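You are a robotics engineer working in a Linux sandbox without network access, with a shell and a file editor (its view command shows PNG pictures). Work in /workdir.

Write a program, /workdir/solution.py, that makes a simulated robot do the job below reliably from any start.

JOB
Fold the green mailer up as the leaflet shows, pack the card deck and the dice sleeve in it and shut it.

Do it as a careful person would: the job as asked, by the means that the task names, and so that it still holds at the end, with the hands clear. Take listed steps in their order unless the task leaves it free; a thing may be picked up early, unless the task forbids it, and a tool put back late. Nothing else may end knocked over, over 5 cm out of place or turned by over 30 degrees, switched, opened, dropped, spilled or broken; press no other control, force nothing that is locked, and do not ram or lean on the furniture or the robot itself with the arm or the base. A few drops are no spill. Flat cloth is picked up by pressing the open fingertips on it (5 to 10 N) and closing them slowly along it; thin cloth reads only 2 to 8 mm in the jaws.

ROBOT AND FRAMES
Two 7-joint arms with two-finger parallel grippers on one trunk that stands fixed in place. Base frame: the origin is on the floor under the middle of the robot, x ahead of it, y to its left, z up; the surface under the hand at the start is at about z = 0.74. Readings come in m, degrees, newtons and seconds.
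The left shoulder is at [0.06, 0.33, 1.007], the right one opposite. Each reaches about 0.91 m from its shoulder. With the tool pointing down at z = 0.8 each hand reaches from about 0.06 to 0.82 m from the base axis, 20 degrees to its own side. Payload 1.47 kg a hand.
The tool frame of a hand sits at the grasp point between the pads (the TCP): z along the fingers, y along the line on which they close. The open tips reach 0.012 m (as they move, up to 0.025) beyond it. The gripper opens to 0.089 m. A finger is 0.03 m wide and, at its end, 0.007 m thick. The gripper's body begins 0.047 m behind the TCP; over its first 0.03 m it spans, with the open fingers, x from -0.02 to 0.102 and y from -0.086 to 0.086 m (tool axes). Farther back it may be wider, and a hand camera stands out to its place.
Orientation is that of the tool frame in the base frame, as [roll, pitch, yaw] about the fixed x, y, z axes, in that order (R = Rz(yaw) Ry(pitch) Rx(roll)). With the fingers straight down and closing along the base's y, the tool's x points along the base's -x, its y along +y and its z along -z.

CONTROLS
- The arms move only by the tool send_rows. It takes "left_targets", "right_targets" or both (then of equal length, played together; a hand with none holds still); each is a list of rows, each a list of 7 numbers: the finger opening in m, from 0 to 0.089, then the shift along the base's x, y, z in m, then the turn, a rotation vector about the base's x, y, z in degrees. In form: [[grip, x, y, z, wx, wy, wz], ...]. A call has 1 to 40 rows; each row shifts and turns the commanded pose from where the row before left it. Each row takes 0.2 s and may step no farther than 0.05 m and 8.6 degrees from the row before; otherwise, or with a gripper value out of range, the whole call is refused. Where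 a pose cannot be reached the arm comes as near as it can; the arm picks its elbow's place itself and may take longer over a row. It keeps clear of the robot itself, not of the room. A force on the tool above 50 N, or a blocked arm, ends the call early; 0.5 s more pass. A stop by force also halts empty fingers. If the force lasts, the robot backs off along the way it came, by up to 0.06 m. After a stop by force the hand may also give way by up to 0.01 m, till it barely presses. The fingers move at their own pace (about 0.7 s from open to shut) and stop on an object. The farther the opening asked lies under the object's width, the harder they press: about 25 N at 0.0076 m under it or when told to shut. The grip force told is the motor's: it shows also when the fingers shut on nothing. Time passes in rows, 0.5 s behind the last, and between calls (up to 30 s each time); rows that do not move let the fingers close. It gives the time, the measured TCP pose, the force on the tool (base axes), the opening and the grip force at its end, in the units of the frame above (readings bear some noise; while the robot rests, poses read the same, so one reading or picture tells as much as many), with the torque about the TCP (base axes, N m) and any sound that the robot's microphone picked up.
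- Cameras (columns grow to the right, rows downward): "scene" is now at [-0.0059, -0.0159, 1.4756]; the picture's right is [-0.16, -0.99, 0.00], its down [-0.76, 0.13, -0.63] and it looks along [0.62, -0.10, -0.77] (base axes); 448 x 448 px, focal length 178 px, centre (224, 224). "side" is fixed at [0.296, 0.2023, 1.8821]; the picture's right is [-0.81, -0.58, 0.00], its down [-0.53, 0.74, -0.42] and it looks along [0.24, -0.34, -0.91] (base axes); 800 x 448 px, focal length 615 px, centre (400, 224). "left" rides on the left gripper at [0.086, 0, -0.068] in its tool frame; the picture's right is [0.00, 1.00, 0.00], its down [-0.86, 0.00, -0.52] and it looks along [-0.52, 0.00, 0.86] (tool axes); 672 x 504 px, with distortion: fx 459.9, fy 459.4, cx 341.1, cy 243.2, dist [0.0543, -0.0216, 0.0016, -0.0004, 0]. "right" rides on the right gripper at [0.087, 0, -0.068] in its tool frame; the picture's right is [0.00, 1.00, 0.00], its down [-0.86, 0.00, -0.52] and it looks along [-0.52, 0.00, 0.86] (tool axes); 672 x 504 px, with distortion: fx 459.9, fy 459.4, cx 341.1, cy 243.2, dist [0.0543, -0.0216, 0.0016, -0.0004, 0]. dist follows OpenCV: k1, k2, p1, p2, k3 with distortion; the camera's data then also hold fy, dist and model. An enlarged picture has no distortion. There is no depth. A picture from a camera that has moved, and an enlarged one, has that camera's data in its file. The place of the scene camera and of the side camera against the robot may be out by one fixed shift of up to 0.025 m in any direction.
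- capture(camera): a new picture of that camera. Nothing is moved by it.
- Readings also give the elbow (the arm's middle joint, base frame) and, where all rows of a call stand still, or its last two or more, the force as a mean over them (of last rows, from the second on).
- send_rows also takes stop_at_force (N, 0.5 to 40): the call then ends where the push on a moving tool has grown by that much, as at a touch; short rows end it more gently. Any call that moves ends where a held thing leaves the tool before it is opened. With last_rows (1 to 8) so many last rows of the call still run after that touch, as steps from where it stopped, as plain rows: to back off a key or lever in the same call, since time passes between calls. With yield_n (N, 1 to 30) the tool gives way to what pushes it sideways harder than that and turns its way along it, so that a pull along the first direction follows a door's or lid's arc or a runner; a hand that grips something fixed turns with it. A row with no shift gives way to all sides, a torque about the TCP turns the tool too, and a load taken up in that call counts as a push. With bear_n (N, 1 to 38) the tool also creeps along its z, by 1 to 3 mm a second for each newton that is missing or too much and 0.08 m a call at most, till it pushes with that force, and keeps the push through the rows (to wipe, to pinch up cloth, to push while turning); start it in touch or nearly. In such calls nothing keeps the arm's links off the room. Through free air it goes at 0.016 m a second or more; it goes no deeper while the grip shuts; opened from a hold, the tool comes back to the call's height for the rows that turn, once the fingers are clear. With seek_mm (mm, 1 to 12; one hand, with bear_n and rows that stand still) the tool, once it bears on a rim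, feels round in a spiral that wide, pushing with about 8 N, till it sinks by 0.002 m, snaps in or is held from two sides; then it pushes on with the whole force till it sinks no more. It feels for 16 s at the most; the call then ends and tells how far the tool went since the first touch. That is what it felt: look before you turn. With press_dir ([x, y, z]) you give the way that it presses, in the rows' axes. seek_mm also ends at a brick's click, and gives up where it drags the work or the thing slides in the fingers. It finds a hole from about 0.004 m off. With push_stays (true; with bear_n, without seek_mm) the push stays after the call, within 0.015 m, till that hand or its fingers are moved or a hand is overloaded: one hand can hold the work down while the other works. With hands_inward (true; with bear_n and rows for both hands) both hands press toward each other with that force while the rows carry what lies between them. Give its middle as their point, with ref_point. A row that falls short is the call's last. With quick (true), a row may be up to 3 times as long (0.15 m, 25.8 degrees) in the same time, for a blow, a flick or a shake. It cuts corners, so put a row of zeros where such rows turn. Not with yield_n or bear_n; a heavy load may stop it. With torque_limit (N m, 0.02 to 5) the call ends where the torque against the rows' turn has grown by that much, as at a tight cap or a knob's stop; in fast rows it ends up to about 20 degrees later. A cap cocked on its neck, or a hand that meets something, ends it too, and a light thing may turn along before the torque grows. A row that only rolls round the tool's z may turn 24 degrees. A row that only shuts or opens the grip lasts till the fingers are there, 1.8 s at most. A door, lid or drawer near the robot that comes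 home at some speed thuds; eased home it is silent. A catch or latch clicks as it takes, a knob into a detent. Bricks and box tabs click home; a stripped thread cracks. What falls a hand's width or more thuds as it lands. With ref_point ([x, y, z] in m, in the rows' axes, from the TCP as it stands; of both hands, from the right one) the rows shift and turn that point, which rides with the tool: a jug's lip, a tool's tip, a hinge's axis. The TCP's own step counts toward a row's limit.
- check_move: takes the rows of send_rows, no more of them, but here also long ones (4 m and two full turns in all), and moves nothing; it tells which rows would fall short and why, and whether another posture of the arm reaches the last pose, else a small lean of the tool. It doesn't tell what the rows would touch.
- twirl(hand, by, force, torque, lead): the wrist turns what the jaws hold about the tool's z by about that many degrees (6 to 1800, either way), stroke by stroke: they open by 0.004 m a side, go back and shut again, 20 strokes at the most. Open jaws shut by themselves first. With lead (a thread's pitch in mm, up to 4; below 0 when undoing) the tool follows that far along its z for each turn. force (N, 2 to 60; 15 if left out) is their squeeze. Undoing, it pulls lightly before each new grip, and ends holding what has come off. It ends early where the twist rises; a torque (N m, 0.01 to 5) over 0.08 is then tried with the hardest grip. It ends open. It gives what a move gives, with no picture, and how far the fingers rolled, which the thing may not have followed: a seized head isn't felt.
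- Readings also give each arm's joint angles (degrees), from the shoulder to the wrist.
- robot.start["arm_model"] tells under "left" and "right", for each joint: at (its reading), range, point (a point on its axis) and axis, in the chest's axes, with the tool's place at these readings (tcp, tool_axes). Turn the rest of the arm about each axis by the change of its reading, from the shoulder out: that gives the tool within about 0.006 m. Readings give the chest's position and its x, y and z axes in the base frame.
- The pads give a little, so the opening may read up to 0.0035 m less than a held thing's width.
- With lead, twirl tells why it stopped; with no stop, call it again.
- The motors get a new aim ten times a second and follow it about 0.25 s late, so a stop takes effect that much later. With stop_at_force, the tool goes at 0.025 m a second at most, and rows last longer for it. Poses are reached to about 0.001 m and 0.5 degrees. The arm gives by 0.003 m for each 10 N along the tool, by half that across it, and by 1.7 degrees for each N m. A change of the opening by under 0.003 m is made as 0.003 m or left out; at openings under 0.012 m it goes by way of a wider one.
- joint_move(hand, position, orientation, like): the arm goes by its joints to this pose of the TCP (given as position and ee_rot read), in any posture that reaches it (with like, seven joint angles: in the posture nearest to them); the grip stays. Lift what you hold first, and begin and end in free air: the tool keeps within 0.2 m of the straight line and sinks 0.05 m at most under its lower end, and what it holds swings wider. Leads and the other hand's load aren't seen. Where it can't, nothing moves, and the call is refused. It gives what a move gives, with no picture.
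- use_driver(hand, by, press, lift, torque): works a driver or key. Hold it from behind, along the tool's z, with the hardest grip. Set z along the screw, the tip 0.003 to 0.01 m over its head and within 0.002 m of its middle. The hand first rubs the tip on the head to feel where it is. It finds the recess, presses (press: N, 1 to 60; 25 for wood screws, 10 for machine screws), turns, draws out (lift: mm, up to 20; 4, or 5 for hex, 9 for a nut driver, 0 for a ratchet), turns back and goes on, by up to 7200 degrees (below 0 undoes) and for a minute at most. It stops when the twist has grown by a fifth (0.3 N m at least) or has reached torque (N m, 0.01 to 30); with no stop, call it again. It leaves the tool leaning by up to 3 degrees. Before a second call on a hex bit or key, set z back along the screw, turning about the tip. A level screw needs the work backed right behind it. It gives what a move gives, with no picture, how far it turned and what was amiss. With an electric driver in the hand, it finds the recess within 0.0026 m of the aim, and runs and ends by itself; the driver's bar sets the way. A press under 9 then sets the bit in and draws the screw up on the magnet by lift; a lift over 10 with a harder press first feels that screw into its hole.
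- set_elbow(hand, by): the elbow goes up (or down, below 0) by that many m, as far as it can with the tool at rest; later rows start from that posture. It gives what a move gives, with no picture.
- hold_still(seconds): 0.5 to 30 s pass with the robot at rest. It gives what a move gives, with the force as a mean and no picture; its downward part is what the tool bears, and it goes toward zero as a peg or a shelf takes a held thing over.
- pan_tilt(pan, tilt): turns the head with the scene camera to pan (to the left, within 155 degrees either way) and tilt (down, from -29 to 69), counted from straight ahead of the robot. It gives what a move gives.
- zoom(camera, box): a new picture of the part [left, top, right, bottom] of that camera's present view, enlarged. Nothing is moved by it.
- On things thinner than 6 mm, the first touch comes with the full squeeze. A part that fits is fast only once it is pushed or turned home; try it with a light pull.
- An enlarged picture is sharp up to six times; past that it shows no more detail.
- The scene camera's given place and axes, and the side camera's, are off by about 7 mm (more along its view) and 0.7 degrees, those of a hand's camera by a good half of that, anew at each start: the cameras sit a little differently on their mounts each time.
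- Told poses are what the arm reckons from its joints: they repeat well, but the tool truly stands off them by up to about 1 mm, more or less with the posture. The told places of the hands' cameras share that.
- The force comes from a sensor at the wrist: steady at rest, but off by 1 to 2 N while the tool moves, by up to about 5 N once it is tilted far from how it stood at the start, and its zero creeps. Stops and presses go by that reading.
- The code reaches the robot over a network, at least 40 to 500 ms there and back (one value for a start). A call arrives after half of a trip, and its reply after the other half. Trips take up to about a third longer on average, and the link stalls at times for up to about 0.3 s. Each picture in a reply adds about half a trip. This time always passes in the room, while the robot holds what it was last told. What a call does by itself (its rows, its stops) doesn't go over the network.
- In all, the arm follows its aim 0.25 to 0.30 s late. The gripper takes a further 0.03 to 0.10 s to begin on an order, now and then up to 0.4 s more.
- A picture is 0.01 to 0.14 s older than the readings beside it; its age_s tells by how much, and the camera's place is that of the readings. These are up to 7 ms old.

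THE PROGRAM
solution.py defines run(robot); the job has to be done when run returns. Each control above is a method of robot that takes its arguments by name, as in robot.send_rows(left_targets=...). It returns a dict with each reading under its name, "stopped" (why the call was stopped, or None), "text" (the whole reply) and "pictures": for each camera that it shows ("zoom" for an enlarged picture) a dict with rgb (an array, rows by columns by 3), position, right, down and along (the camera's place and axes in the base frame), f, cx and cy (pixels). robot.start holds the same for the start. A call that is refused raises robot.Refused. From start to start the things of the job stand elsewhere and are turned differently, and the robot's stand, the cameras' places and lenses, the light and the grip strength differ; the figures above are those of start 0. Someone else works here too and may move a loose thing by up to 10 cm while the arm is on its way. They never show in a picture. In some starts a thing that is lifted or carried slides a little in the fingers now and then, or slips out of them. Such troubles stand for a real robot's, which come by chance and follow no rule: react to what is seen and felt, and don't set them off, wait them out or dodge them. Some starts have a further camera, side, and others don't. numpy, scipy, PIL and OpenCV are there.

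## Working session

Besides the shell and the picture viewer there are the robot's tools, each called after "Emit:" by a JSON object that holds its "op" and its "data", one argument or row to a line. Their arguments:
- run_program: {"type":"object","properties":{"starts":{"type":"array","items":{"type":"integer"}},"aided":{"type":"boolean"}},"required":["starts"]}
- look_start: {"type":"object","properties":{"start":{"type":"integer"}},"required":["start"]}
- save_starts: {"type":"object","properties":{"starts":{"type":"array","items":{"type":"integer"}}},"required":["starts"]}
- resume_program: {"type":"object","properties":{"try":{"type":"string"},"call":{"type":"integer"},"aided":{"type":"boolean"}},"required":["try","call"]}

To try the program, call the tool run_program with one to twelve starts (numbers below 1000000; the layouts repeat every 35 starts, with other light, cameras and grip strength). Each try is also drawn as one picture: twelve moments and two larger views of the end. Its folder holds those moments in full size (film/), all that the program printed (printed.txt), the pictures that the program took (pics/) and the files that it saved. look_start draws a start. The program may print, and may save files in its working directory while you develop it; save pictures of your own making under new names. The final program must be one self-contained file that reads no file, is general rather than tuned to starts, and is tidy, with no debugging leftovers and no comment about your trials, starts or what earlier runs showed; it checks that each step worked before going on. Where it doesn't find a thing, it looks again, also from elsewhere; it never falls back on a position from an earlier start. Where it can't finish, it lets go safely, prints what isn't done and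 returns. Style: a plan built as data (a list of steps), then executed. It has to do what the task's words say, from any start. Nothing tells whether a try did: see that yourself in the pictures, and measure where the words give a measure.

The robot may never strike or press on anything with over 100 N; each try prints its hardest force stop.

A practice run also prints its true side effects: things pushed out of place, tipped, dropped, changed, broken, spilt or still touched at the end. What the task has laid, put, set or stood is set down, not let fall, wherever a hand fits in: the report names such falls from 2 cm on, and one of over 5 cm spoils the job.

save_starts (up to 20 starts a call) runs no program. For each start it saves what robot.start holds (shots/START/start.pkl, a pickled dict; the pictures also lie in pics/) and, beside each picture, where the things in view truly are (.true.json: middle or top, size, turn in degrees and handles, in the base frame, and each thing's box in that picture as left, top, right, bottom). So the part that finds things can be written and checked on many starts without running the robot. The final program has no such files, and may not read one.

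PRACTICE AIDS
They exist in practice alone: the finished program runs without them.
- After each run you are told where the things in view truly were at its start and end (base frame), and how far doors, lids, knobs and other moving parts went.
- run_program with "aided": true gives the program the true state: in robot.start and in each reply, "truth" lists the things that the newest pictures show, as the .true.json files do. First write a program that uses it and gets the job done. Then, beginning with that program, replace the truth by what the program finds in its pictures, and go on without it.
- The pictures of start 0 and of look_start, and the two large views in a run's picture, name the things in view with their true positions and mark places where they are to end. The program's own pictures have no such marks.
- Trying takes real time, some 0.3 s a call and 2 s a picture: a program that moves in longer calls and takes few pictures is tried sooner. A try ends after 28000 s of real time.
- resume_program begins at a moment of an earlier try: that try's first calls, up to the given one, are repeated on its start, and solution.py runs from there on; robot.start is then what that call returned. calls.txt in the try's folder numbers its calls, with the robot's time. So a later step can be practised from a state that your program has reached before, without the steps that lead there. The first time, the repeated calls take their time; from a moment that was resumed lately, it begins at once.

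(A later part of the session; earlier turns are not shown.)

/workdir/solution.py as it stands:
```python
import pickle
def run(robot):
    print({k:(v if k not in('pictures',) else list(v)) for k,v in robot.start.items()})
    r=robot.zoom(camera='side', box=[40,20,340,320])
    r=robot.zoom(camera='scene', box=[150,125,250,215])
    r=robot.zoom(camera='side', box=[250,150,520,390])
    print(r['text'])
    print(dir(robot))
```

View /tmp/m.png

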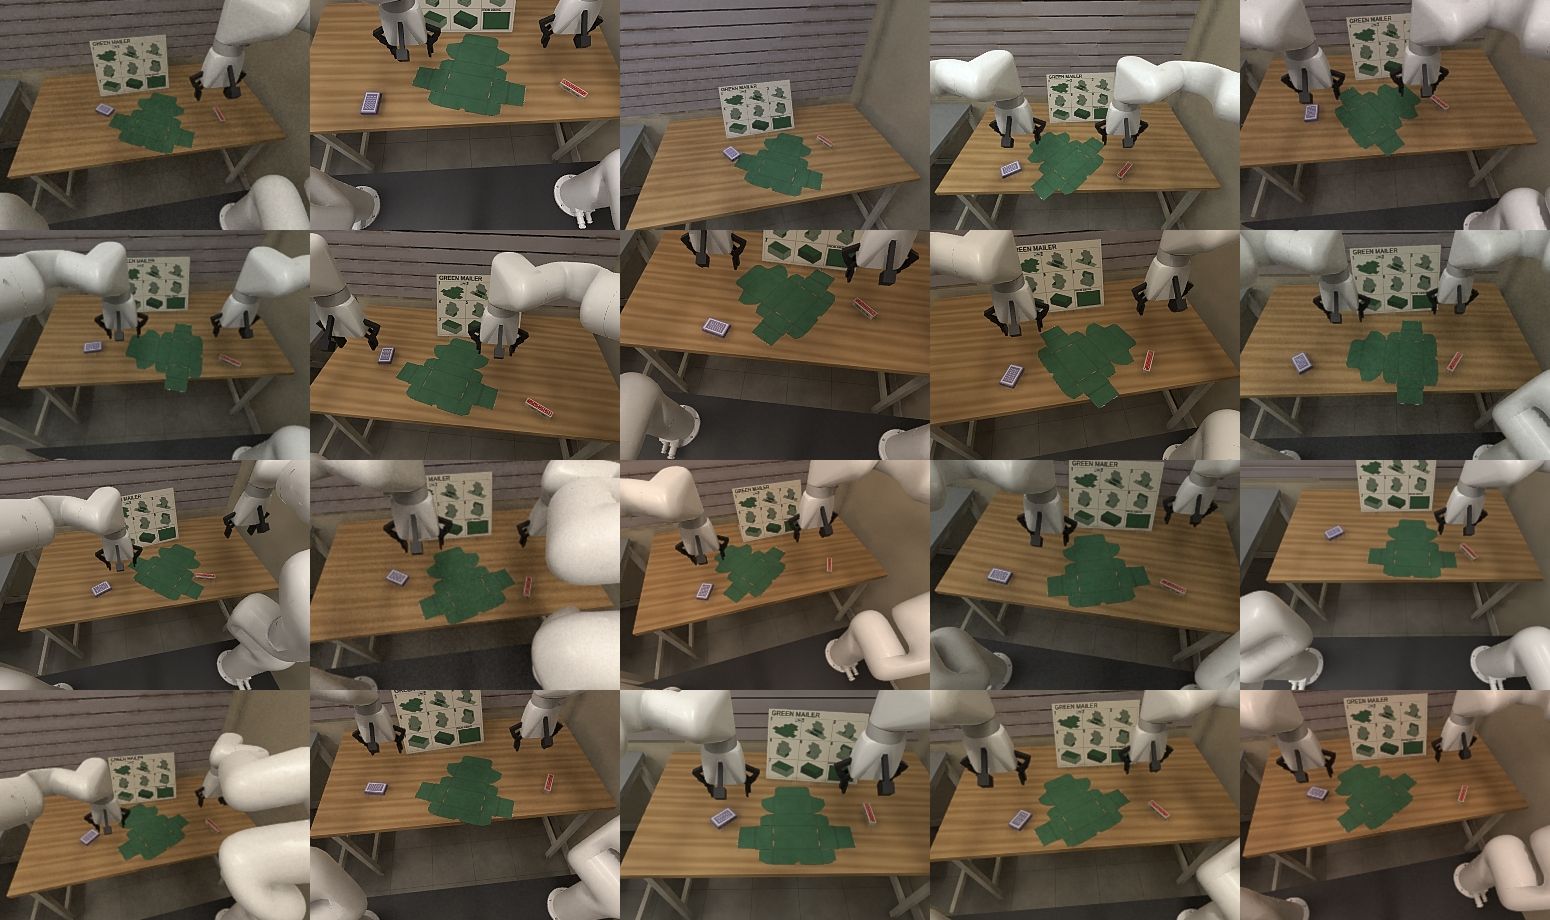

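Emit:
{"op": "run_program", "data": {
  "starts": [14],
  "aided": true
}}

```text
start 14: the program ran to its end; ended at 7 s after 15 calls; force stops 0; side effects: none; picture: runs/003_start14/film.png
truly, at the start (base frame, m): green mailer middle [0.551, -0.084, 0.741], turned -94.0 degrees; card deck middle [0.714, 0.327, 0.749], turned -145.0 degrees; green mailer inside top [0.555, -0.084, 0.742], turned -94.0 degrees; dice sleeve middle [0.578, -0.368, 0.751], turned -149.0 degrees; green mailer right front ear middle [0.461, -0.19, 0.741], turned to -0.0 degrees (shut 90.0, open 0.0); green mailer right outer wall middle [0.543, -0.206, 0.741], turned to -0.0 degrees (shut 90.0, open 0.0); green mailer right wall top middle [0.541, -0.239, 0.741], turned to 0.0 degrees (shut 90.0, open 0.0); green mailer right inner wall middle [0.538, -0.272, 0.741], turned to 0.0 degrees (shut 90.0, open 0.0); green mailer front wall middle [0.467, -0.078, 0.741], turned to 0.0 degrees (shut 90.0, open 0.0); green mailer right back ear middle [0.626, -0.201, 0.741], turned to 0.0 degrees (shut 90.0, open 0.0); green mailer back wall middle [0.635, -0.09, 0.741], turned to -0.0 degrees (shut 90.0, open 0.0); green mailer left front ear middle [0.476, 0.033, 0.741], turned to -0.0 degrees (shut 90.0, open 0.0); green mailer right lid wing middle [0.712, -0.201, 0.741], turned to 0.0 degrees (shut 90.0, open 0.0); green mailer left outer wall middle [0.559, 0.038, 0.741], turned to -0.0 degrees (shut 90.0, open 0.0); green mailer lid middle [0.719, -0.095, 0.741], turned to -0.0 degrees (shut 90.0, open 0.0); green mailer left back ear middle [0.641, 0.022, 0.741], turned to 0.0 degrees (shut 90.0, open 0.0)
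truly, at the end (base frame, m): green mailer middle [0.551, -0.084, 0.741], turned -94.0 degrees; card deck middle [0.714, 0.327, 0.749], turned -145.0 degrees; green mailer inside top [0.555, -0.084, 0.742], turned -94.0 degrees; dice sleeve middle [0.578, -0.368, 0.751], turned -149.0 degrees; green mailer left back ear middle [0.641, 0.022, 0.741], turned to 0.0 degrees (shut 90.0, open 0.0); green mailer back wall middle [0.635, -0.09, 0.741], turned to -0.0 degrees (shut 90.0, open 0.0); green mailer left outer wall middle [0.559, 0.038, 0.741], turned to -0.0 degrees (shut 90.0, open 0.0); green mailer left lid wing middle [0.727, 0.01, 0.741], turned to 0.0 degrees (shut 90.0, open 0.0); green mailer left wall top middle [0.561, 0.071, 0.741], turned to 0.0 degrees (shut 90.0, open 0.0); green mailer lid middle [0.719, -0.095, 0.741], turned to -0.0 degrees (shut 90.0, open 0.0); green mailer left inner wall middle [0.564, 0.104, 0.741], turned to 0.0 degrees (shut 90.0, open 0.0); green mailer left front ear middle [0.476, 0.033, 0.741], turned to -0.0 degrees (shut 90.0, open 0.0); green mailer front wall middle [0.467, -0.078, 0.741], turned to 0.0 degrees (shut 90.0, open 0.0); green mailer right back ear middle [0.626, -0.201, 0.741], turned to 0.0 degrees (shut 90.0, open 0.0); green mailer right outer wall middle [0.543, -0.206, 0.741], turned to -0.0 degrees (shut 90.0, open 0.0); green mailer tuck flap middle [0.799, -0.101, 0.741], turned to -0.0 degrees (shut 90.0, open 0.0)
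truly, parts that move: green mailer right front ear turns from 90 (shut) to 0 (open) degrees: -0 at the start, -0 to -0 on the way, -0 at the end; green mailer right outer wall turns from 90 (shut) to 0 (open) degrees: -0 at the start, -0 to -0 on the way, -0 at the end; green mailer right wall top turns from 90 (shut) to 0 (open) degrees: 0 at the start, 0 to 0 on the way, 0 at the end; green mailer right inner wall turns from 90 (shut) to 0 (open) degrees: 0 at the start, 0 to 0 on the way, 0 at the end; green mailer front wall turns from 90 (shut) to 0 (open) degrees: 0 at the start, 0 to 0 on the way, 0 at the end; green mailer right back ear turns from 90 (shut) to 0 (open) degrees: 0 at the start, 0 to 0 on the way, 0 at the end; green mailer back wall turns from 90 (shut) to 0 (open) degrees: -0 at the start, -0 to -0 on the way, -0 at the end; green mailer left front ear turns from 90 (shut) to 0 (open) degrees: -0 at the start, -0 to -0 on the way, -0 at the end
time_s: 1.4
left_position: [0.4707, 0.6428, 0.9914]
left_ee_rot: [-180.0, 0.0, -180.0]
left_force: [-0.1, 0.0, 0.1]
left_wrist_torque: [-0.01, -0.02, 0.0]
left_opening: 0.0888
left_grip_force: 0.1
left_joint angles: [-34.2, 8.0, -3.3, 103.2, 0.5, 68.8, 142.3]
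left_elbow: [0.135, 0.385, 1.2899]
right_position: [0.4707, -0.2036, 1.001]
right_ee_rot: [-180.0, 0.0, 179.9]
right_force: [0.2, 0.1, 0.1]
right_wrist_torque: [-0.02, 0.03, 0.0]
right_opening: 0.0888
right_grip_force: 0.0
right_joint angles: [97.2, -30.1, -67.6, 119.4, -28.7, 75.0, -139.2]
right_elbow: [0.124, -0.452, 1.2711]
chest position: [0.0001, 0.0, 1.007]
chest axes: [[1.0, 0.0, 0.0], [0.0, 1.0, 0.0], [0.0, 0.0, 1.0]]
head pan, tilt: [0.1, 40.1]
time_s: 5.6
left_position: [0.4706, 0.643, 0.9916]
left_ee_rot: [-180.0, 0.0, -180.0]
left_force: [-0.4, 0.1, 0.0]
left_wrist_torque: [-0.01, -0.06, 0.01]
left_opening: 0.0888
left_grip_force: 0.0
left_joint angles: [-34.2, 8.0, -3.3, 103.2, 0.5, 68.8, 142.3]
left_elbow: [0.135, 0.385, 1.2899]
right_position: [0.6202, -0.0296, 0.9506]
right_ee_rot: [180.0, 45.0, 179.8]
right_force: [0.1, 0.1, -0.3]
right_wrist_torque: [-0.02, -0.02, 0.0]
right_opening: 0.0888
right_grip_force: 0.2
right_joint angles: [36.2, 15.3, -6.2, 113.9, -63.1, 22.3, -95.1]
right_elbow: [0.166, -0.2588, 1.2761]
chest position: [0.0002, 0.0001, 1.007]
chest axes: [[1.0, 0.0001, -0.0001], [-0.0001, 1.0, -0.0001], [0.0001, 0.0001, 1.0]]
head pan, tilt: [0.1, 40.0]
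```

View /workdir/runs/003_start14/film.png

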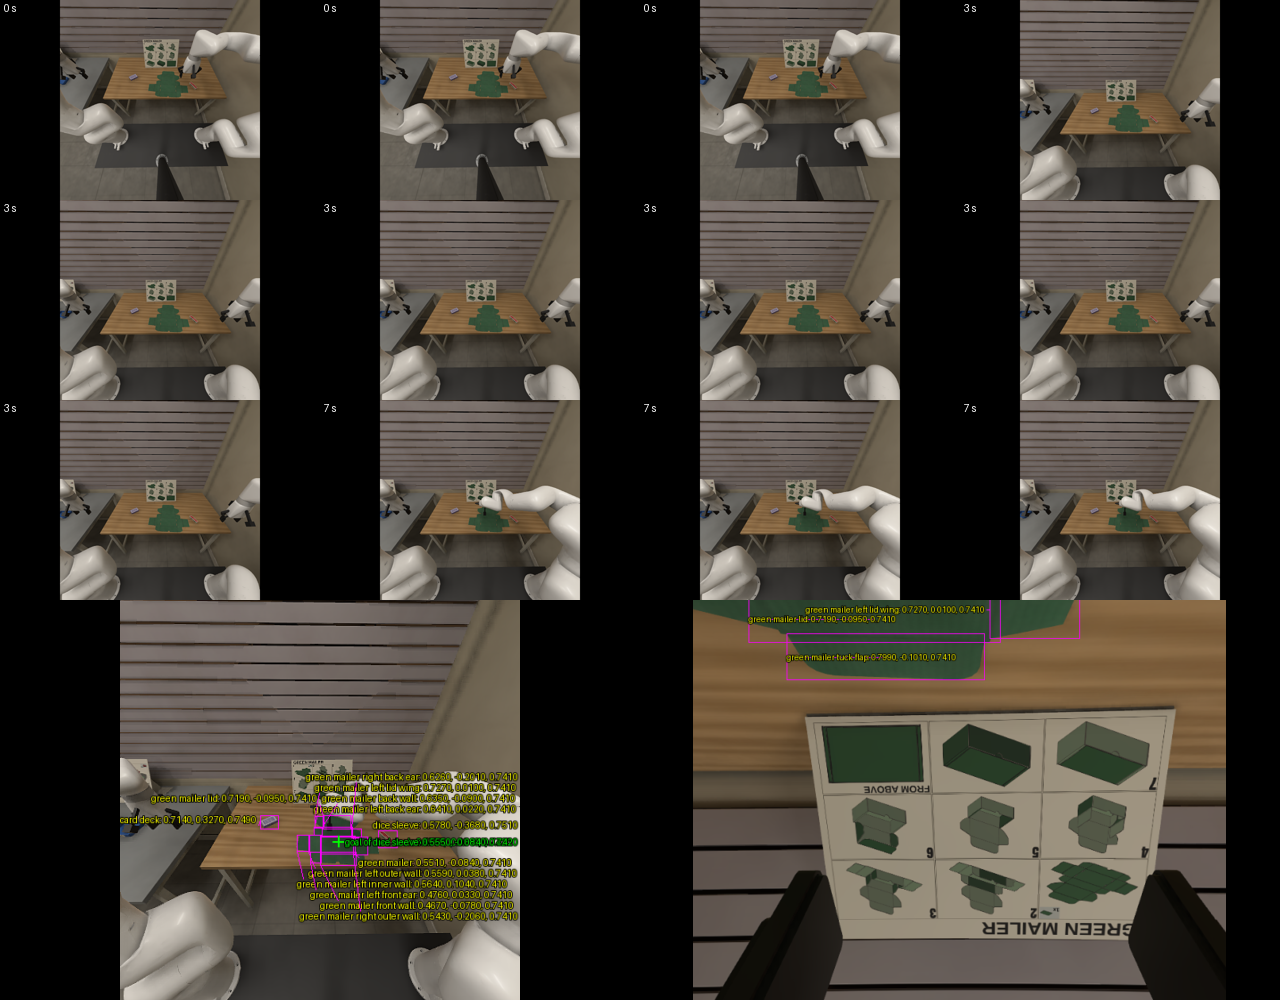

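```bash
cd /workdir; ls runs/003_start14/pics; cat runs/003_start14/calls.txt
```

```text
000_left.json
000_left.png
000_right.json
000_right.png
000_scene.json
000_scene.png
000_side.json
000_side.png
003_scene.json
003_scene.png
004_zoom.json
004_zoom.png
006_right.json
006_right.png
007_zoom.json
007_zoom.png
008_zoom.json
008_zoom.png
009_zoom.json
009_zoom.png
010_zoom.json
010_zoom.png
011_zoom.json
011_zoom.png
012_zoom.json
012_zoom.png
013_zoom.json
013_zoom.png
014_zoom.json
014_zoom.png
015_zoom.json
015_zoom.png
1 1.4 s pan_tilt
2 3.0 s joint_move
3 3.1 s capture
4 3.2 s zoom
5 5.6 s joint_move
6 5.6 s capture
7 5.7 s zoom
8 5.8 s zoom
9 6.0 s zoom
10 6.1 s zoom
11 6.2 s zoom
12 6.3 s zoom
13 6.4 s zoom
14 6.5 s zoom
15 6.6 s zoom
```

```bash
cd /workdir; python3 -c "
from PIL import Image
import numpy as np
p='runs/003_start14/pics/'
a=[np.array(Image.open(p+f'{i:03d}_zoom.png').rotate(180)) for i in (15,14,12,11)]
m=np.vstack([np.hstack(a[:2]),np.hstack(a[2:])]).astype(float)
Image.fromarray(np.clip(m*1.6,0,255).astype('uint8')).save('/tmp/m.png')
"
```

```text
(no output)
```

View /tmp/m.png

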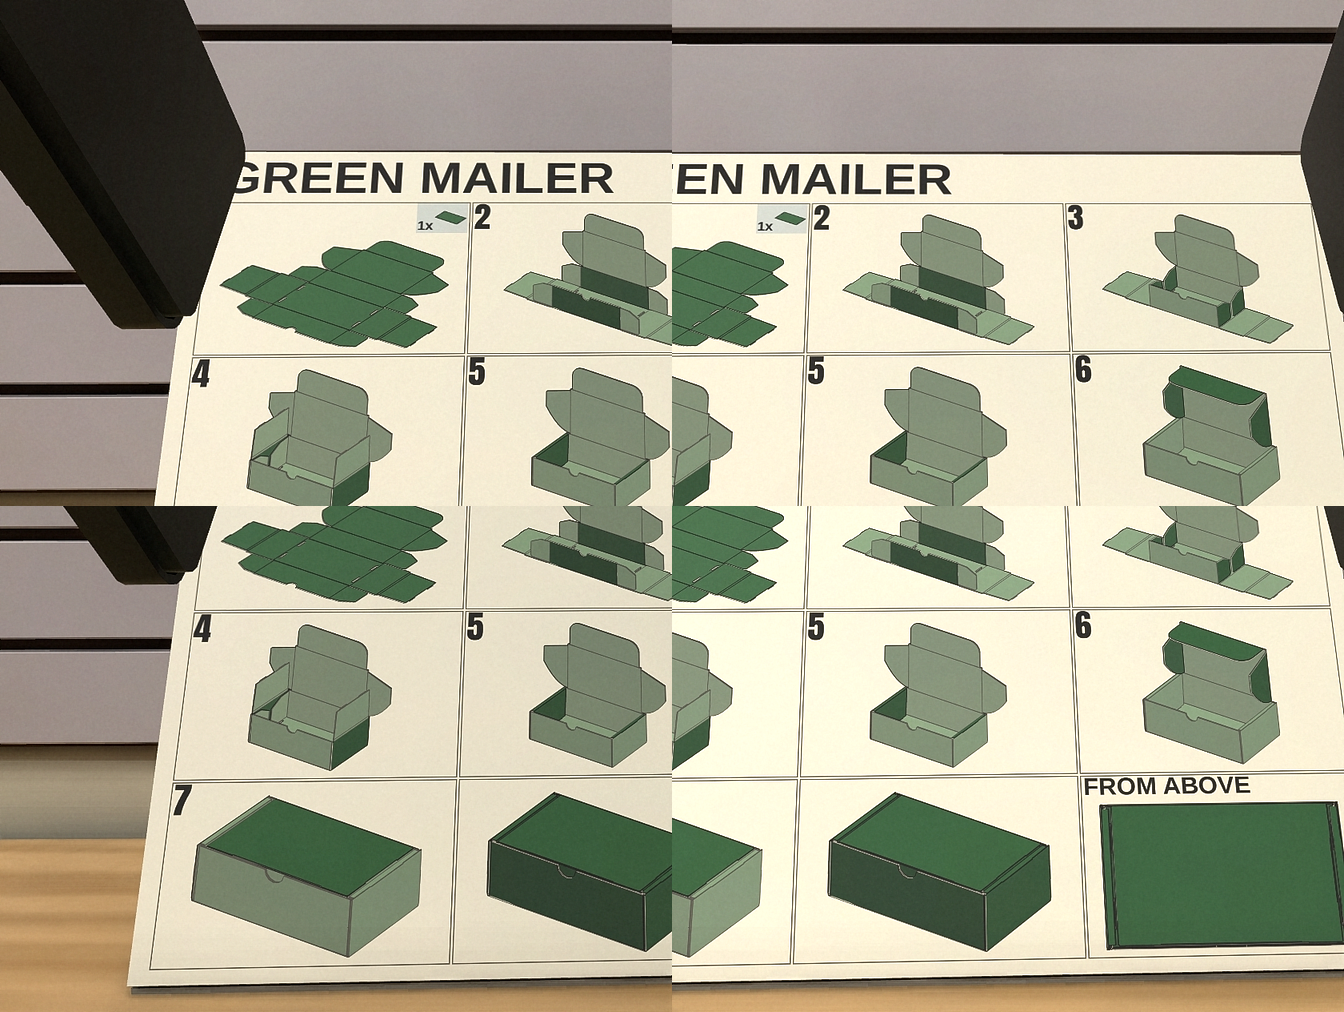

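```bash
mkdir -p /workdir/dev; cd /workdir; cat > dev/lib0.py <<'E'
import numpy as np, math, pickle
from scipy.spatial.transform import Rotation as Rot, Slerp
def unit(v):
    v=np.asarray(v,float); return v/np.linalg.norm(v)
def frame(z,x):
    z=unit(z); x=np.asarray(x,float); x=unit(x-z*(x@z)); return np.column_stack([x,np.cross(z,x),z])
def eul(R): return [float(a) for a in Rot.from_matrix(R).as_euler('xyz',degrees=True)]
def mat(e): return Rot.from_euler('xyz',e,degrees=True).as_matrix()
def rv(axis,deg): return Rot.from_rotvec(unit(axis)*math.radians(deg)).as_matrix()
class Bot:
    def __init__(s,robot):
        s.r=robot; s.last=robot.start; s.cmd={}; s.grip={}
        for h in('left','right'):
            s.sync(h); s.grip[h]=min(0.089,max(0,s.last[h+'_opening']))
    def pos(s,h): return np.array(s.last[h+'_position'])
    def rot(s,h): return mat(s.last[h+'_ee_rot'])
    def force(s,h): return np.array(s.last[h+'_force'])
    def sync(s,h): s.cmd[h]=(s.pos(h),s.rot(h))
    def jm(s,h,p,R,like=None):
        kw={} if like is None else dict(like=list(like))
        s.last=s.r.joint_move(hand=h,position=[float(a) for a in p],orientation=eul(R),**kw); s.cmd[h]=(np.array(p,float),R)
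    def go(s,step=0.03,turn=7,hold=0,opts={},**ways):
        # ways: hand -> list of (p,R,grip), same length
        n=len(next(iter(ways.values()))); rows={h:[] for h in ways}
        for i in range(n):
            k=1; tg={}
            for h,w in ways.items():
                p,R,g=w[i]; p0,R0=s.cmd[h]
                p=p0 if p is None else np.array(p,float); R=R0 if R is None else R; g=s.grip[h] if g is None else g
                r=Rot.from_matrix(R@R0.T).as_rotvec(degrees=True)
                k=max(k,math.ceil(np.linalg.norm(p-p0)/step-1e-6),math.ceil(np.linalg.norm(r)/turn-1e-6)); tg[h]=(p-p0,r,g); s.cmd[h]=(p,R); s.grip[h]=g
            for h,(d,r,g) in tg.items(): rows[h]+=[[float(g),*map(float,d/k),*map(float,r/k)]]*k
        for h in rows: rows[h]+=[[float(s.grip[h]),0,0,0,0,0,0]]*hold
        N=len(next(iter(rows.values())))
        for i in range(0,N,40):
            s.last=s.r.send_rows(**{h+'_targets':r[i:i+40] for h,r in rows.items()},**opts)
            if s.last['stopped']:
                print('STOPPED',s.last['stopped'])
                for h in rows: s.sync(h)
                break
        return s.last
    def mv(s,h,p=None,R=None,g=None,**k): return s.go(**{h:[(p,R,g)]},**k)
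    def show(s,tag='',hands=('left','right')):
        print(tag,'t',s.last['time_s'],*[f"| {h[0]} p={s.pos(h)} e={np.round((s.pos(h)-s.cmd[h][0])*1000,1)} F={s.force(h)} g={s.last[h+'_opening']}" for h in hands])
    def truth(s,name,r=None):
        for t in (r or s.last).get('truth',[]):
            if t['name']==name: return t
    def angles(s,r=None):
        return {t['name'][13:]:t['now'] for t in (r or s.last).get('truth',[]) if 'now' in t}
CAM_DOWN=math.degrees(math.atan2(0.5185,0.855))
def cam_pose(c,look,xdir):
    "tool pose for camera at c looking along look, with tool x roughly xdir"
    C=frame(look,xdir)   # x=-down ,y=right, z=along
    R=C@rv([0,1,0],CAM_DOWN)
    return np.array(c)-R@np.array([0.0865,0,-0.068]),R
E
cat > dev/e1.py <<'E'
def run(robot):
    b=Bot(robot)
    m=b.truth('green mailer'); c=np.array(m['centre']); a=math.radians(m['yaw'])
    u=np.array([math.cos(a),math.sin(a),0]); v=np.array([-u[1],u[0],0]); z=np.array([0,0,1.])
    b.jm('left',[0.35,0.5,1.0],mat([180,0,180]))
    for uu,vv,hh in[(0,0.08,0.42),(0.12,-0.03,0.22),(0.06,0.16,0.24),(-0.1,-0.03,0.22),(-0.06,0.16,0.24)]:
        p,R=cam_pose(c+u*uu+v*vv+z*hh,-z,-v)
        b.mv('right',p,R,0.089)
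        b.show(); print(list(b.last['pictures']), b.last.keys())
        r=robot.capture(camera='right')
    b.mv('right',[0.5,-0.15,1.0],frame([0,1,0],[0,0,1]))
    for g in(0.089,0.04,0.0):
        b.mv('right',g=g,hold=4)
        for cc,lk,xd in[([0.5,-0.18,1.33],[0,0,-1],[-1,0,0])]:
            p,R=cam_pose(cc,lk,xd); b.mv('left',p,R); robot.capture(camera='left')
        b.show()
    b.mv('right',[0.5,-0.15,1.0],frame([0,1,0],[1,0,0]))
    robot.capture(camera='left'); b.show()
    b.mv('right',g=0.089,hold=4)
    robot.capture(camera='left'); b.show()
E
cat dev/lib0.py dev/e1.py > solution.py
```

```text
(no output)
```

Emit:
{"op": "run_program", "data": {
  "starts": [17],
  "aided": true
}}

```text
start 17: the program ran to its end; ended at 45 s after 25 calls; force stops 0; side effects: none; picture: runs/004_start17/film.png
truly, at the start (base frame, m): green mailer middle [0.474, -0.071, 0.741], turned -90.0 degrees; card deck middle [0.562, 0.214, 0.749], turned 42.0 degrees; green mailer inside top [0.478, -0.071, 0.742], turned -90.0 degrees; dice sleeve middle [0.578, -0.377, 0.751], turned 0.0 degrees; green mailer left inner wall middle [0.475, 0.117, 0.741], turned to 0.0 degrees (shut 90.0, open 0.0); green mailer left wall top middle [0.475, 0.084, 0.741], turned to 0.0 degrees (shut 90.0, open 0.0); green mailer left outer wall middle [0.475, 0.051, 0.741], turned to -0.0 degrees (shut 90.0, open 0.0); green mailer left front ear middle [0.392, 0.041, 0.741], turned to -0.0 degrees (shut 90.0, open 0.0); green mailer left back ear middle [0.557, 0.041, 0.741], turned to 0.0 degrees (shut 90.0, open 0.0); green mailer right front ear middle [0.391, -0.182, 0.741], turned to -0.0 degrees (shut 90.0, open 0.0); green mailer right wall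 top middle [0.473, -0.226, 0.741], turned to 0.0 degrees (shut 90.0, open 0.0); green mailer right outer wall middle [0.473, -0.193, 0.741], turned to -0.0 degrees (shut 90.0, open 0.0); green mailer right inner wall middle [0.473, -0.259, 0.741], turned to 0.0 degrees (shut 90.0, open 0.0); green mailer front wall middle [0.39, -0.071, 0.741], turned to 0.0 degrees (shut 90.0, open 0.0); green mailer right back ear middle [0.556, -0.183, 0.741], turned to 0.0 degrees (shut 90.0, open 0.0); green mailer left lid wing middle [0.643, 0.034, 0.741], turned to 0.0 degrees (shut 90.0, open 0.0)
truly, at the end (base frame, m): green mailer middle [0.474, -0.071, 0.741], turned -90.0 degrees; card deck middle [0.562, 0.214, 0.749], turned 42.0 degrees; green mailer inside top [0.478, -0.071, 0.742], turned -90.0 degrees; dice sleeve middle [0.578, -0.377, 0.751], turned 0.0 degrees; green mailer right front ear middle [0.391, -0.182, 0.741], turned to -0.0 degrees (shut 90.0, open 0.0); green mailer right outer wall middle [0.473, -0.193, 0.741], turned to -0.0 degrees (shut 90.0, open 0.0); green mailer right wall top middle [0.473, -0.226, 0.741], turned to 0.0 degrees (shut 90.0, open 0.0); green mailer right inner wall middle [0.473, -0.259, 0.741], turned to 0.0 degrees (shut 90.0, open 0.0); green mailer front wall middle [0.39, -0.071, 0.741], turned to 0.0 degrees (shut 90.0, open 0.0); green mailer right back ear middle [0.556, -0.183, 0.741], turned to 0.0 degrees (shut 90.0, open 0.0); green mailer back wall middle [0.559, -0.071, 0.741], turned to -0.0 degrees (shut 90.0, open 0.0); green mailer right lid wing middle [0.642, -0.178, 0.741], turned to 0.0 degrees (shut 90.0, open 0.0); green mailer left front ear middle [0.392, 0.041, 0.741], turned to -0.0 degrees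 (shut 90.0, open 0.0); green mailer left outer wall middle [0.475, 0.051, 0.741], turned to -0.0 degrees (shut 90.0, open 0.0); green mailer lid middle [0.642, -0.072, 0.741], turned to -0.0 degrees (shut 90.0, open 0.0); green mailer left back ear middle [0.557, 0.041, 0.741], turned to 0.0 degrees (shut 90.0, open 0.0)
truly, parts that move: green mailer left inner wall turns from 90 (shut) to 0 (open) degrees: 0 at the start, 0 to 0 on the way, 0 at the end; green mailer left wall top turns from 90 (shut) to 0 (open) degrees: 0 at the start, 0 to 0 on the way, 0 at the end; green mailer left outer wall turns from 90 (shut) to 0 (open) degrees: -0 at the start, -0 to -0 on the way, -0 at the end; green mailer left front ear turns from 90 (shut) to 0 (open) degrees: -0 at the start, -0 to -0 on the way, -0 at the end; green mailer left back ear turns from 90 (shut) to 0 (open) degrees: 0 at the start, 0 to 0 on the way, 0 at the end; green mailer right front ear turns from 90 (shut) to 0 (open) degrees: -0 at the start, -0 to -0 on the way, -0 at the end; green mailer right wall top turns from 90 (shut) to 0 (open) degrees: 0 at the start, 0 to 0 on the way, 0 at the end; green mailer right outer wall turns from 90 (shut) to 0 (open) degrees: -0 at the start, -0 to -0 on the way, -0 at the end
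e', 'left_wrist_torque', 'left_opening', 'left_grip_force', 'left_joint angles', 'left_elbow', 'right_position', 'right_ee_rot', 'right_force', 'right_wrist_torque', 'right_opening', 'right_grip_force', 'right_joint angles', 'right_elbow', "right joints allow a turn about the tool's z of", 'chest position', 'chest axes', 'head pan, tilt', 'truth', 'pictures'])
 t 17.3 | l p=[0.3499 0.5002 0.9997] e=[-0.1  0.2 -0.3] F=[ 0.  -0.3  0.1] g=0.0889 | r p=[ 4.444e-01 -4.000e-04  8.601e-01] e=[-38.3 -29.4   2.1] F=[ 0.  -0.2 -0.2] g=0.0889
[] dict_keys(['stopped', 'text', 'time_s', 'left_position', 'left_ee_rot', 'left_force', 'left_wrist_torque', 'left_opening', 'left_grip_force', 'left_joint angles', 'left_elbow', 'right_position', 'right_ee_rot', 'right_force', 'right_wrist_torque', 'right_opening', 'right_grip_force', 'right_joint angles', 'right_elbow', "right joints allow a turn about the tool's z of", 'chest position', 'chest axes', 'head pan, tilt', 'truth', 'pictures'])
 t 20.0 | l p=[0.3499 0.5002 0.9997] e=[-0.1  0.2 -0.3] F=[-0.1  0.   0. ] g=0.0889 | r p=[ 0.599  -0.0328  0.8757] e=[-73.7 -21.8  -2.3] F=[-0.3  0.  -0.3] g=0.0889
[] dict_keys(['stopped', 'text', 'time_s', 'left_position', 'left_ee_rot', 'left_force', 'left_wrist_torque', 'left_opening', 'left_grip_force', 'left_joint angles', 'left_elbow', 'right_position', 'right_ee_rot', 'right_force', 'right_wrist_torque', 'right_opening', 'right_grip_force', 'right_joint angles', 'right_elbow', 'right hand out of reach, approached as far as the arm can', "right joints allow a turn about the tool's z of", 'chest position', 'chest axes', 'head pan, tilt', 'truth', 'pictures'])
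 t 30.1 | l p=[0.4667 0.0779 1.1408] e=[-72.  257.9 -86.2] F=[ 0.5  0.3 -0.7] g=0.0889 | r p=[ 0.4262 -0.1722  0.9979] e=[-73.8 -22.2  -2.1] F=[ 0.   0.7 -0.7] g=0.0889
 t 33.8 | l p=[0.4665 0.078  1.1407] e=[-72.2 258.  -86.3] F=[ 0.4  0.6 -0.5] g=0.0889 | r p=[ 0.4263 -0.1723  0.9979] e=[-73.7 -22.3  -2.1] F=[-0.1  0.6 -0.8] g=0.0395
 t 37.5 | l p=[0.4665 0.078  1.1407] e=[-72.2 258.  -86.3] F=[ 0.2  0.7 -0.4] g=0.0889 | r p=[ 0.4263 -0.1723  0.9979] e=[-73.7 -22.3  -2.1] F=[ 0.1  0.6 -0.9] g=0.0
 t 41.3 | l p=[0.4666 0.078  1.1407] e=[-72.1 258.  -86.3] F=[ 0.4  0.5 -0.5] g=0.0889 | r p=[ 0.4263 -0.1718  0.9976] e=[-73.7 -21.8  -2.4] F=[-0.1  0.7 -0.8] g=0.0
 t 44.1 | l p=[0.4665 0.078  1.1407] e=[-72.2 258.  -86.3] F=[ 0.5  0.6 -0.4] g=0.0889 | r p=[ 0.4262 -0.1716  0.9976] e=[-73.8 -21.6  -2.4] F=[-0.2  0.8 -0.7] g=0.0889
```

```bash
cd /workdir; grep '^ t' runs/004_start17/printed.txt | head -4; cat runs/004_start17/calls.txt | tr '\n' ';'; ls runs/004_start17/pics | grep png | tr '\n' ' '; python3 -c "
from PIL import Image
import numpy as np,glob
f=sorted(glob.glob('runs/004_start17/pics/*.png'))[4:]
a=[np.array(Image.open(x).convert('RGB').resize((504,378))) for x in f][:9]
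m=np.vstack([np.hstack(a[i*3:i*3+3]) for i in range(3)])
Image.fromarray(m).save('/tmp/m.png')
"
```

```text
 t 8.2 | l p=[0.35   0.5    0.9997] e=[ 0.   0.  -0.3] F=[0.2 0.  0.2] g=0.0889 | r p=[ 0.5547 -0.1005  1.0587] e=[-38.  -29.5   0.7] F=[-0.2  0.2 -0.2] g=0.0889
 t 11.6 | l p=[0.3499 0.5003 0.9997] e=[-0.1  0.3 -0.3] F=[ 0.  -0.2  0. ] g=0.0889 | r p=[ 0.445  -0.2199  0.8595] e=[-37.7 -28.9   1.5] F=[ 0.3  0.2 -0.3] g=0.0889
 t 14.3 | l p=[0.3498 0.5003 0.9997] e=[-0.2  0.3 -0.3] F=[ 0.2  0.  -0.2] g=0.0889 | r p=[ 0.634  -0.1599  0.8803] e=[-38.7 -28.9   2.3] F=[-0.3  0.1  0.1] g=0.0889
 t 17.3 | l p=[0.3499 0.5002 0.9997] e=[-0.1  0.2 -0.3] F=[ 0.  -0.3  0.1] g=0.0889 | r p=[ 4.444e-01 -4.000e-04  8.601e-01] e=[-38.3 -29.4   2.1] F=[ 0.  -0.2 -0.2] g=0.0889
1 5.8 s joint_move;2 8.2 s send_rows;3 8.6 s capture;4 11.6 s send_rows;5 11.9 s capture;6 14.3 s send_rows;7 14.6 s capture;8 17.3 s send_rows;9 17.5 s capture;10 20.0 s send_rows;11 20.2 s capture;12 24.2 s send_rows;13 26.0 s send_rows;14 30.1 s send_rows;15 30.4 s capture;16 32.7 s send_rows;17 33.8 s send_rows;18 34.1 s capture;19 36.4 s send_rows;20 37.5 s send_rows;21 37.8 s capture;22 41.3 s send_rows;23 41.6 s capture;24 44.1 s send_rows;25 44.4 s capture;000_left.png 000_right.png 000_scene.png 000_side.png 004_right.png 007_right.png 009_right.png 012_right.png 014_right.png 020_left.png 023_left.png 027_left.png 029_left.png 032_left.png 
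```

View /tmp/m.png

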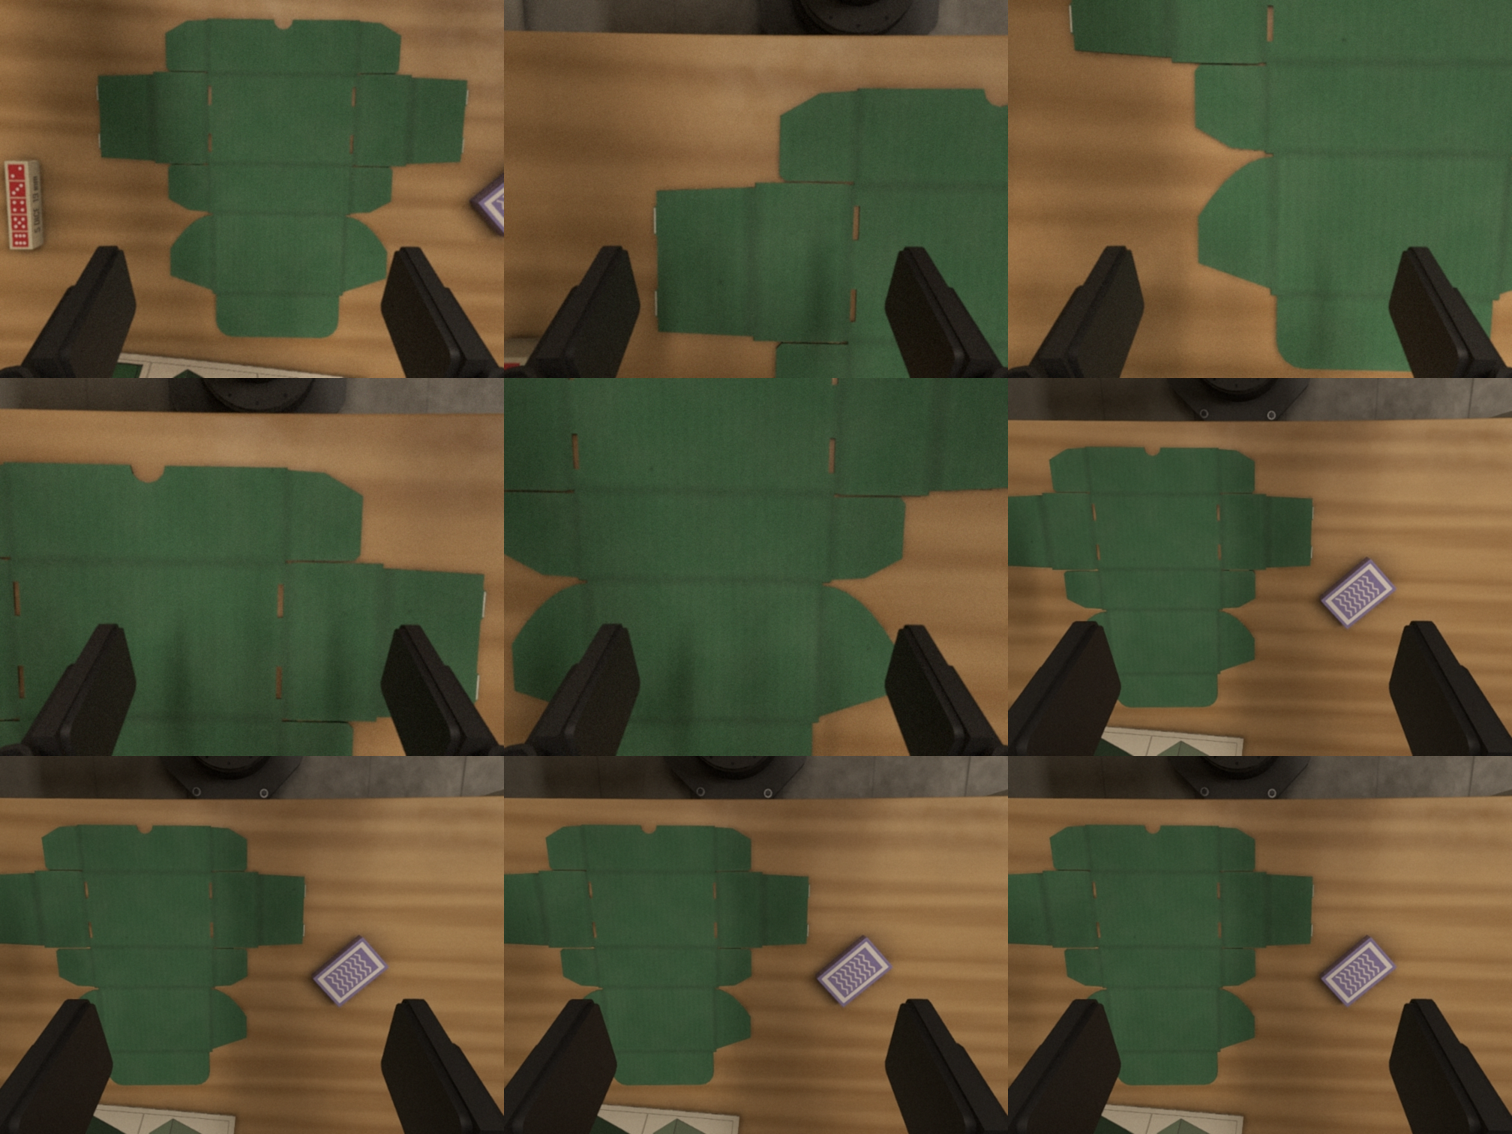

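```bash
cd /workdir; cat > dev/vis.py <<'E'
import numpy as np, json, cv2
from PIL import Image
def load(path):
    c=json.load(open(path[:-4]+'.json')); c['rgb']=np.array(Image.open(path).convert('RGB')); return c
def project(c,P):
    d=np.asarray(P,float)-np.array(c['position'])
    z=d@np.array(c['along']); x=d@np.array(c['right'])/z; y=d@np.array(c['down'])/z
    if c.get('dist') is not None:
        k1,k2,p1,p2,k3=c['dist']; r2=x*x+y*y; k=1+k1*r2+k2*r2*r2+k3*r2**3
        x,y=x*k+2*p1*x*y+p2*(r2+2*x*x),y*k+p1*(r2+2*y*y)+2*p2*x*y
    return np.stack([c['cx']+c['f']*x,c['cy']+c.get('fy',c['f'])*y],-1)
def rect(c,o,u,v,ur,vr,res):
    U,V=np.meshgrid(np.arange(ur[0],ur[1],res),np.arange(vr[1],vr[0],-res))
    P=np.array(o)+U[...,None]*np.array(u)+V[...,None]*np.array(v)
    q=project(c,P).astype(np.float32)
    return cv2.remap(c['rgb'],q[...,0]-0.5,q[...,1]-0.5,cv2.INTER_CUBIC)
E
cat > /tmp/a.py <<'E'
import sys; sys.path.insert(0,'/workdir/dev')
from vis import *
import math
a=math.radians(-90.3); u=[math.cos(a),math.sin(a),0]; v=[-u[1],u[0],0]
res=0.00025
A=rect(load('runs/004_start17/pics/007_right.png'),[0.474,-0.071,0.742],u,v,(-0.02,0.24),(-0.13,0.04),res)
B=rect(load('runs/004_start17/pics/009_right.png'),[0.474,-0.071,0.742],u,v,(-0.02,0.24),(0.04,0.29),res)
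m=np.vstack([B,A]); m=np.clip(m*1.7,0,255).astype('uint8').copy()
for k in range(-20,240,10):
    x=int((k/1000+0.02)/res); cv2.line(m,(x,0),(x,12),(255,255,255))
    for j in range(-130,290,10):
        y=int((0.29-j/1000)/res); cv2.circle(m,(x,y),1,(255,255,0) if k%50==0 or j%50==0 else (255,255,255),-1)
    if k%20==0: cv2.putText(m,str(k),(x-10,28),0,0.45,(255,255,255))
for j in range(-120,290,20): cv2.putText(m,str(j),(1000,int((0.29-j/1000)/res)+4),0,0.45,(255,255,255))
Image.fromarray(m).save('/tmp/m.png')
E
python3 /tmp/a.py
```

```text
(no output)
```

View /tmp/m.png

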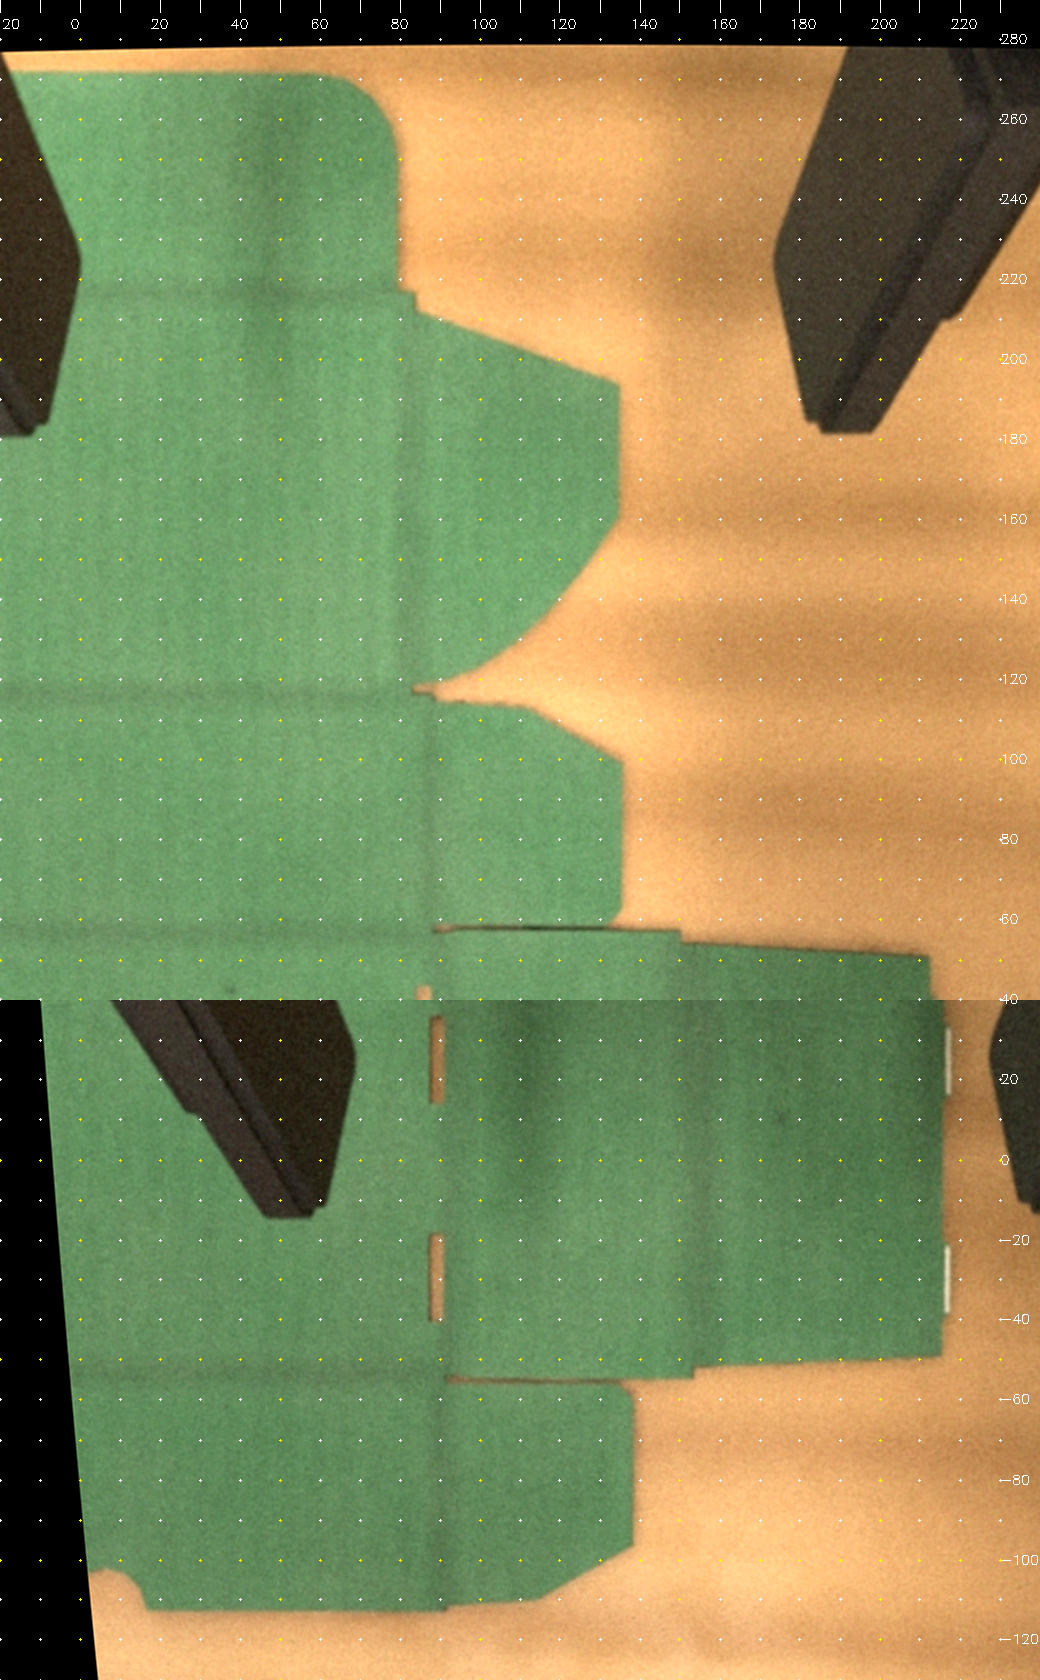

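```bash
cd /workdir
cat > dev/e1.py <<'E'
def run(robot):
    b=Bot(robot)
    b.jm('left',[0.35,0.5,1.0],mat([180,0,180])); print(b.last['text']); b.sync('right')
    b.last=robot.pan_tilt(pan=0,tilt=40)
    p=np.array([0.42,0.0,1.12]); d=unit(p-np.array([0,0,1.47]))
    up=unit(np.cross(d,[0,1,0]))
    for x in (d,up):
        b.jm('right',p,frame([0,1,0],x))
        for g in(0.089,0.04,0.0):
            b.mv('right',g=g,hold=4); b.show()
            robot.zoom(camera='scene',box=[200,185,275,260])
        robot.zoom(camera='scene',box=[200,150,350,300])
    print(b.last['text'])
    b.jm('right',[0.5,-0.15,0.85],mat([180,0,180]))
    b.jm('left',[0.5,0.3,0.85],mat([180,0,180]))
    print(robot.check_move(left_targets=[[0.089,0,-0.02,0,0,0,0]]*22)['text'])
    b.mv('left',[0.5,-0.1,0.85],g=0.0,step=0.02); print(b.last['text'])
    robot.capture(camera='side')
E
cat dev/lib0.py dev/e1.py > solution.py
```

```text
(no output)
```

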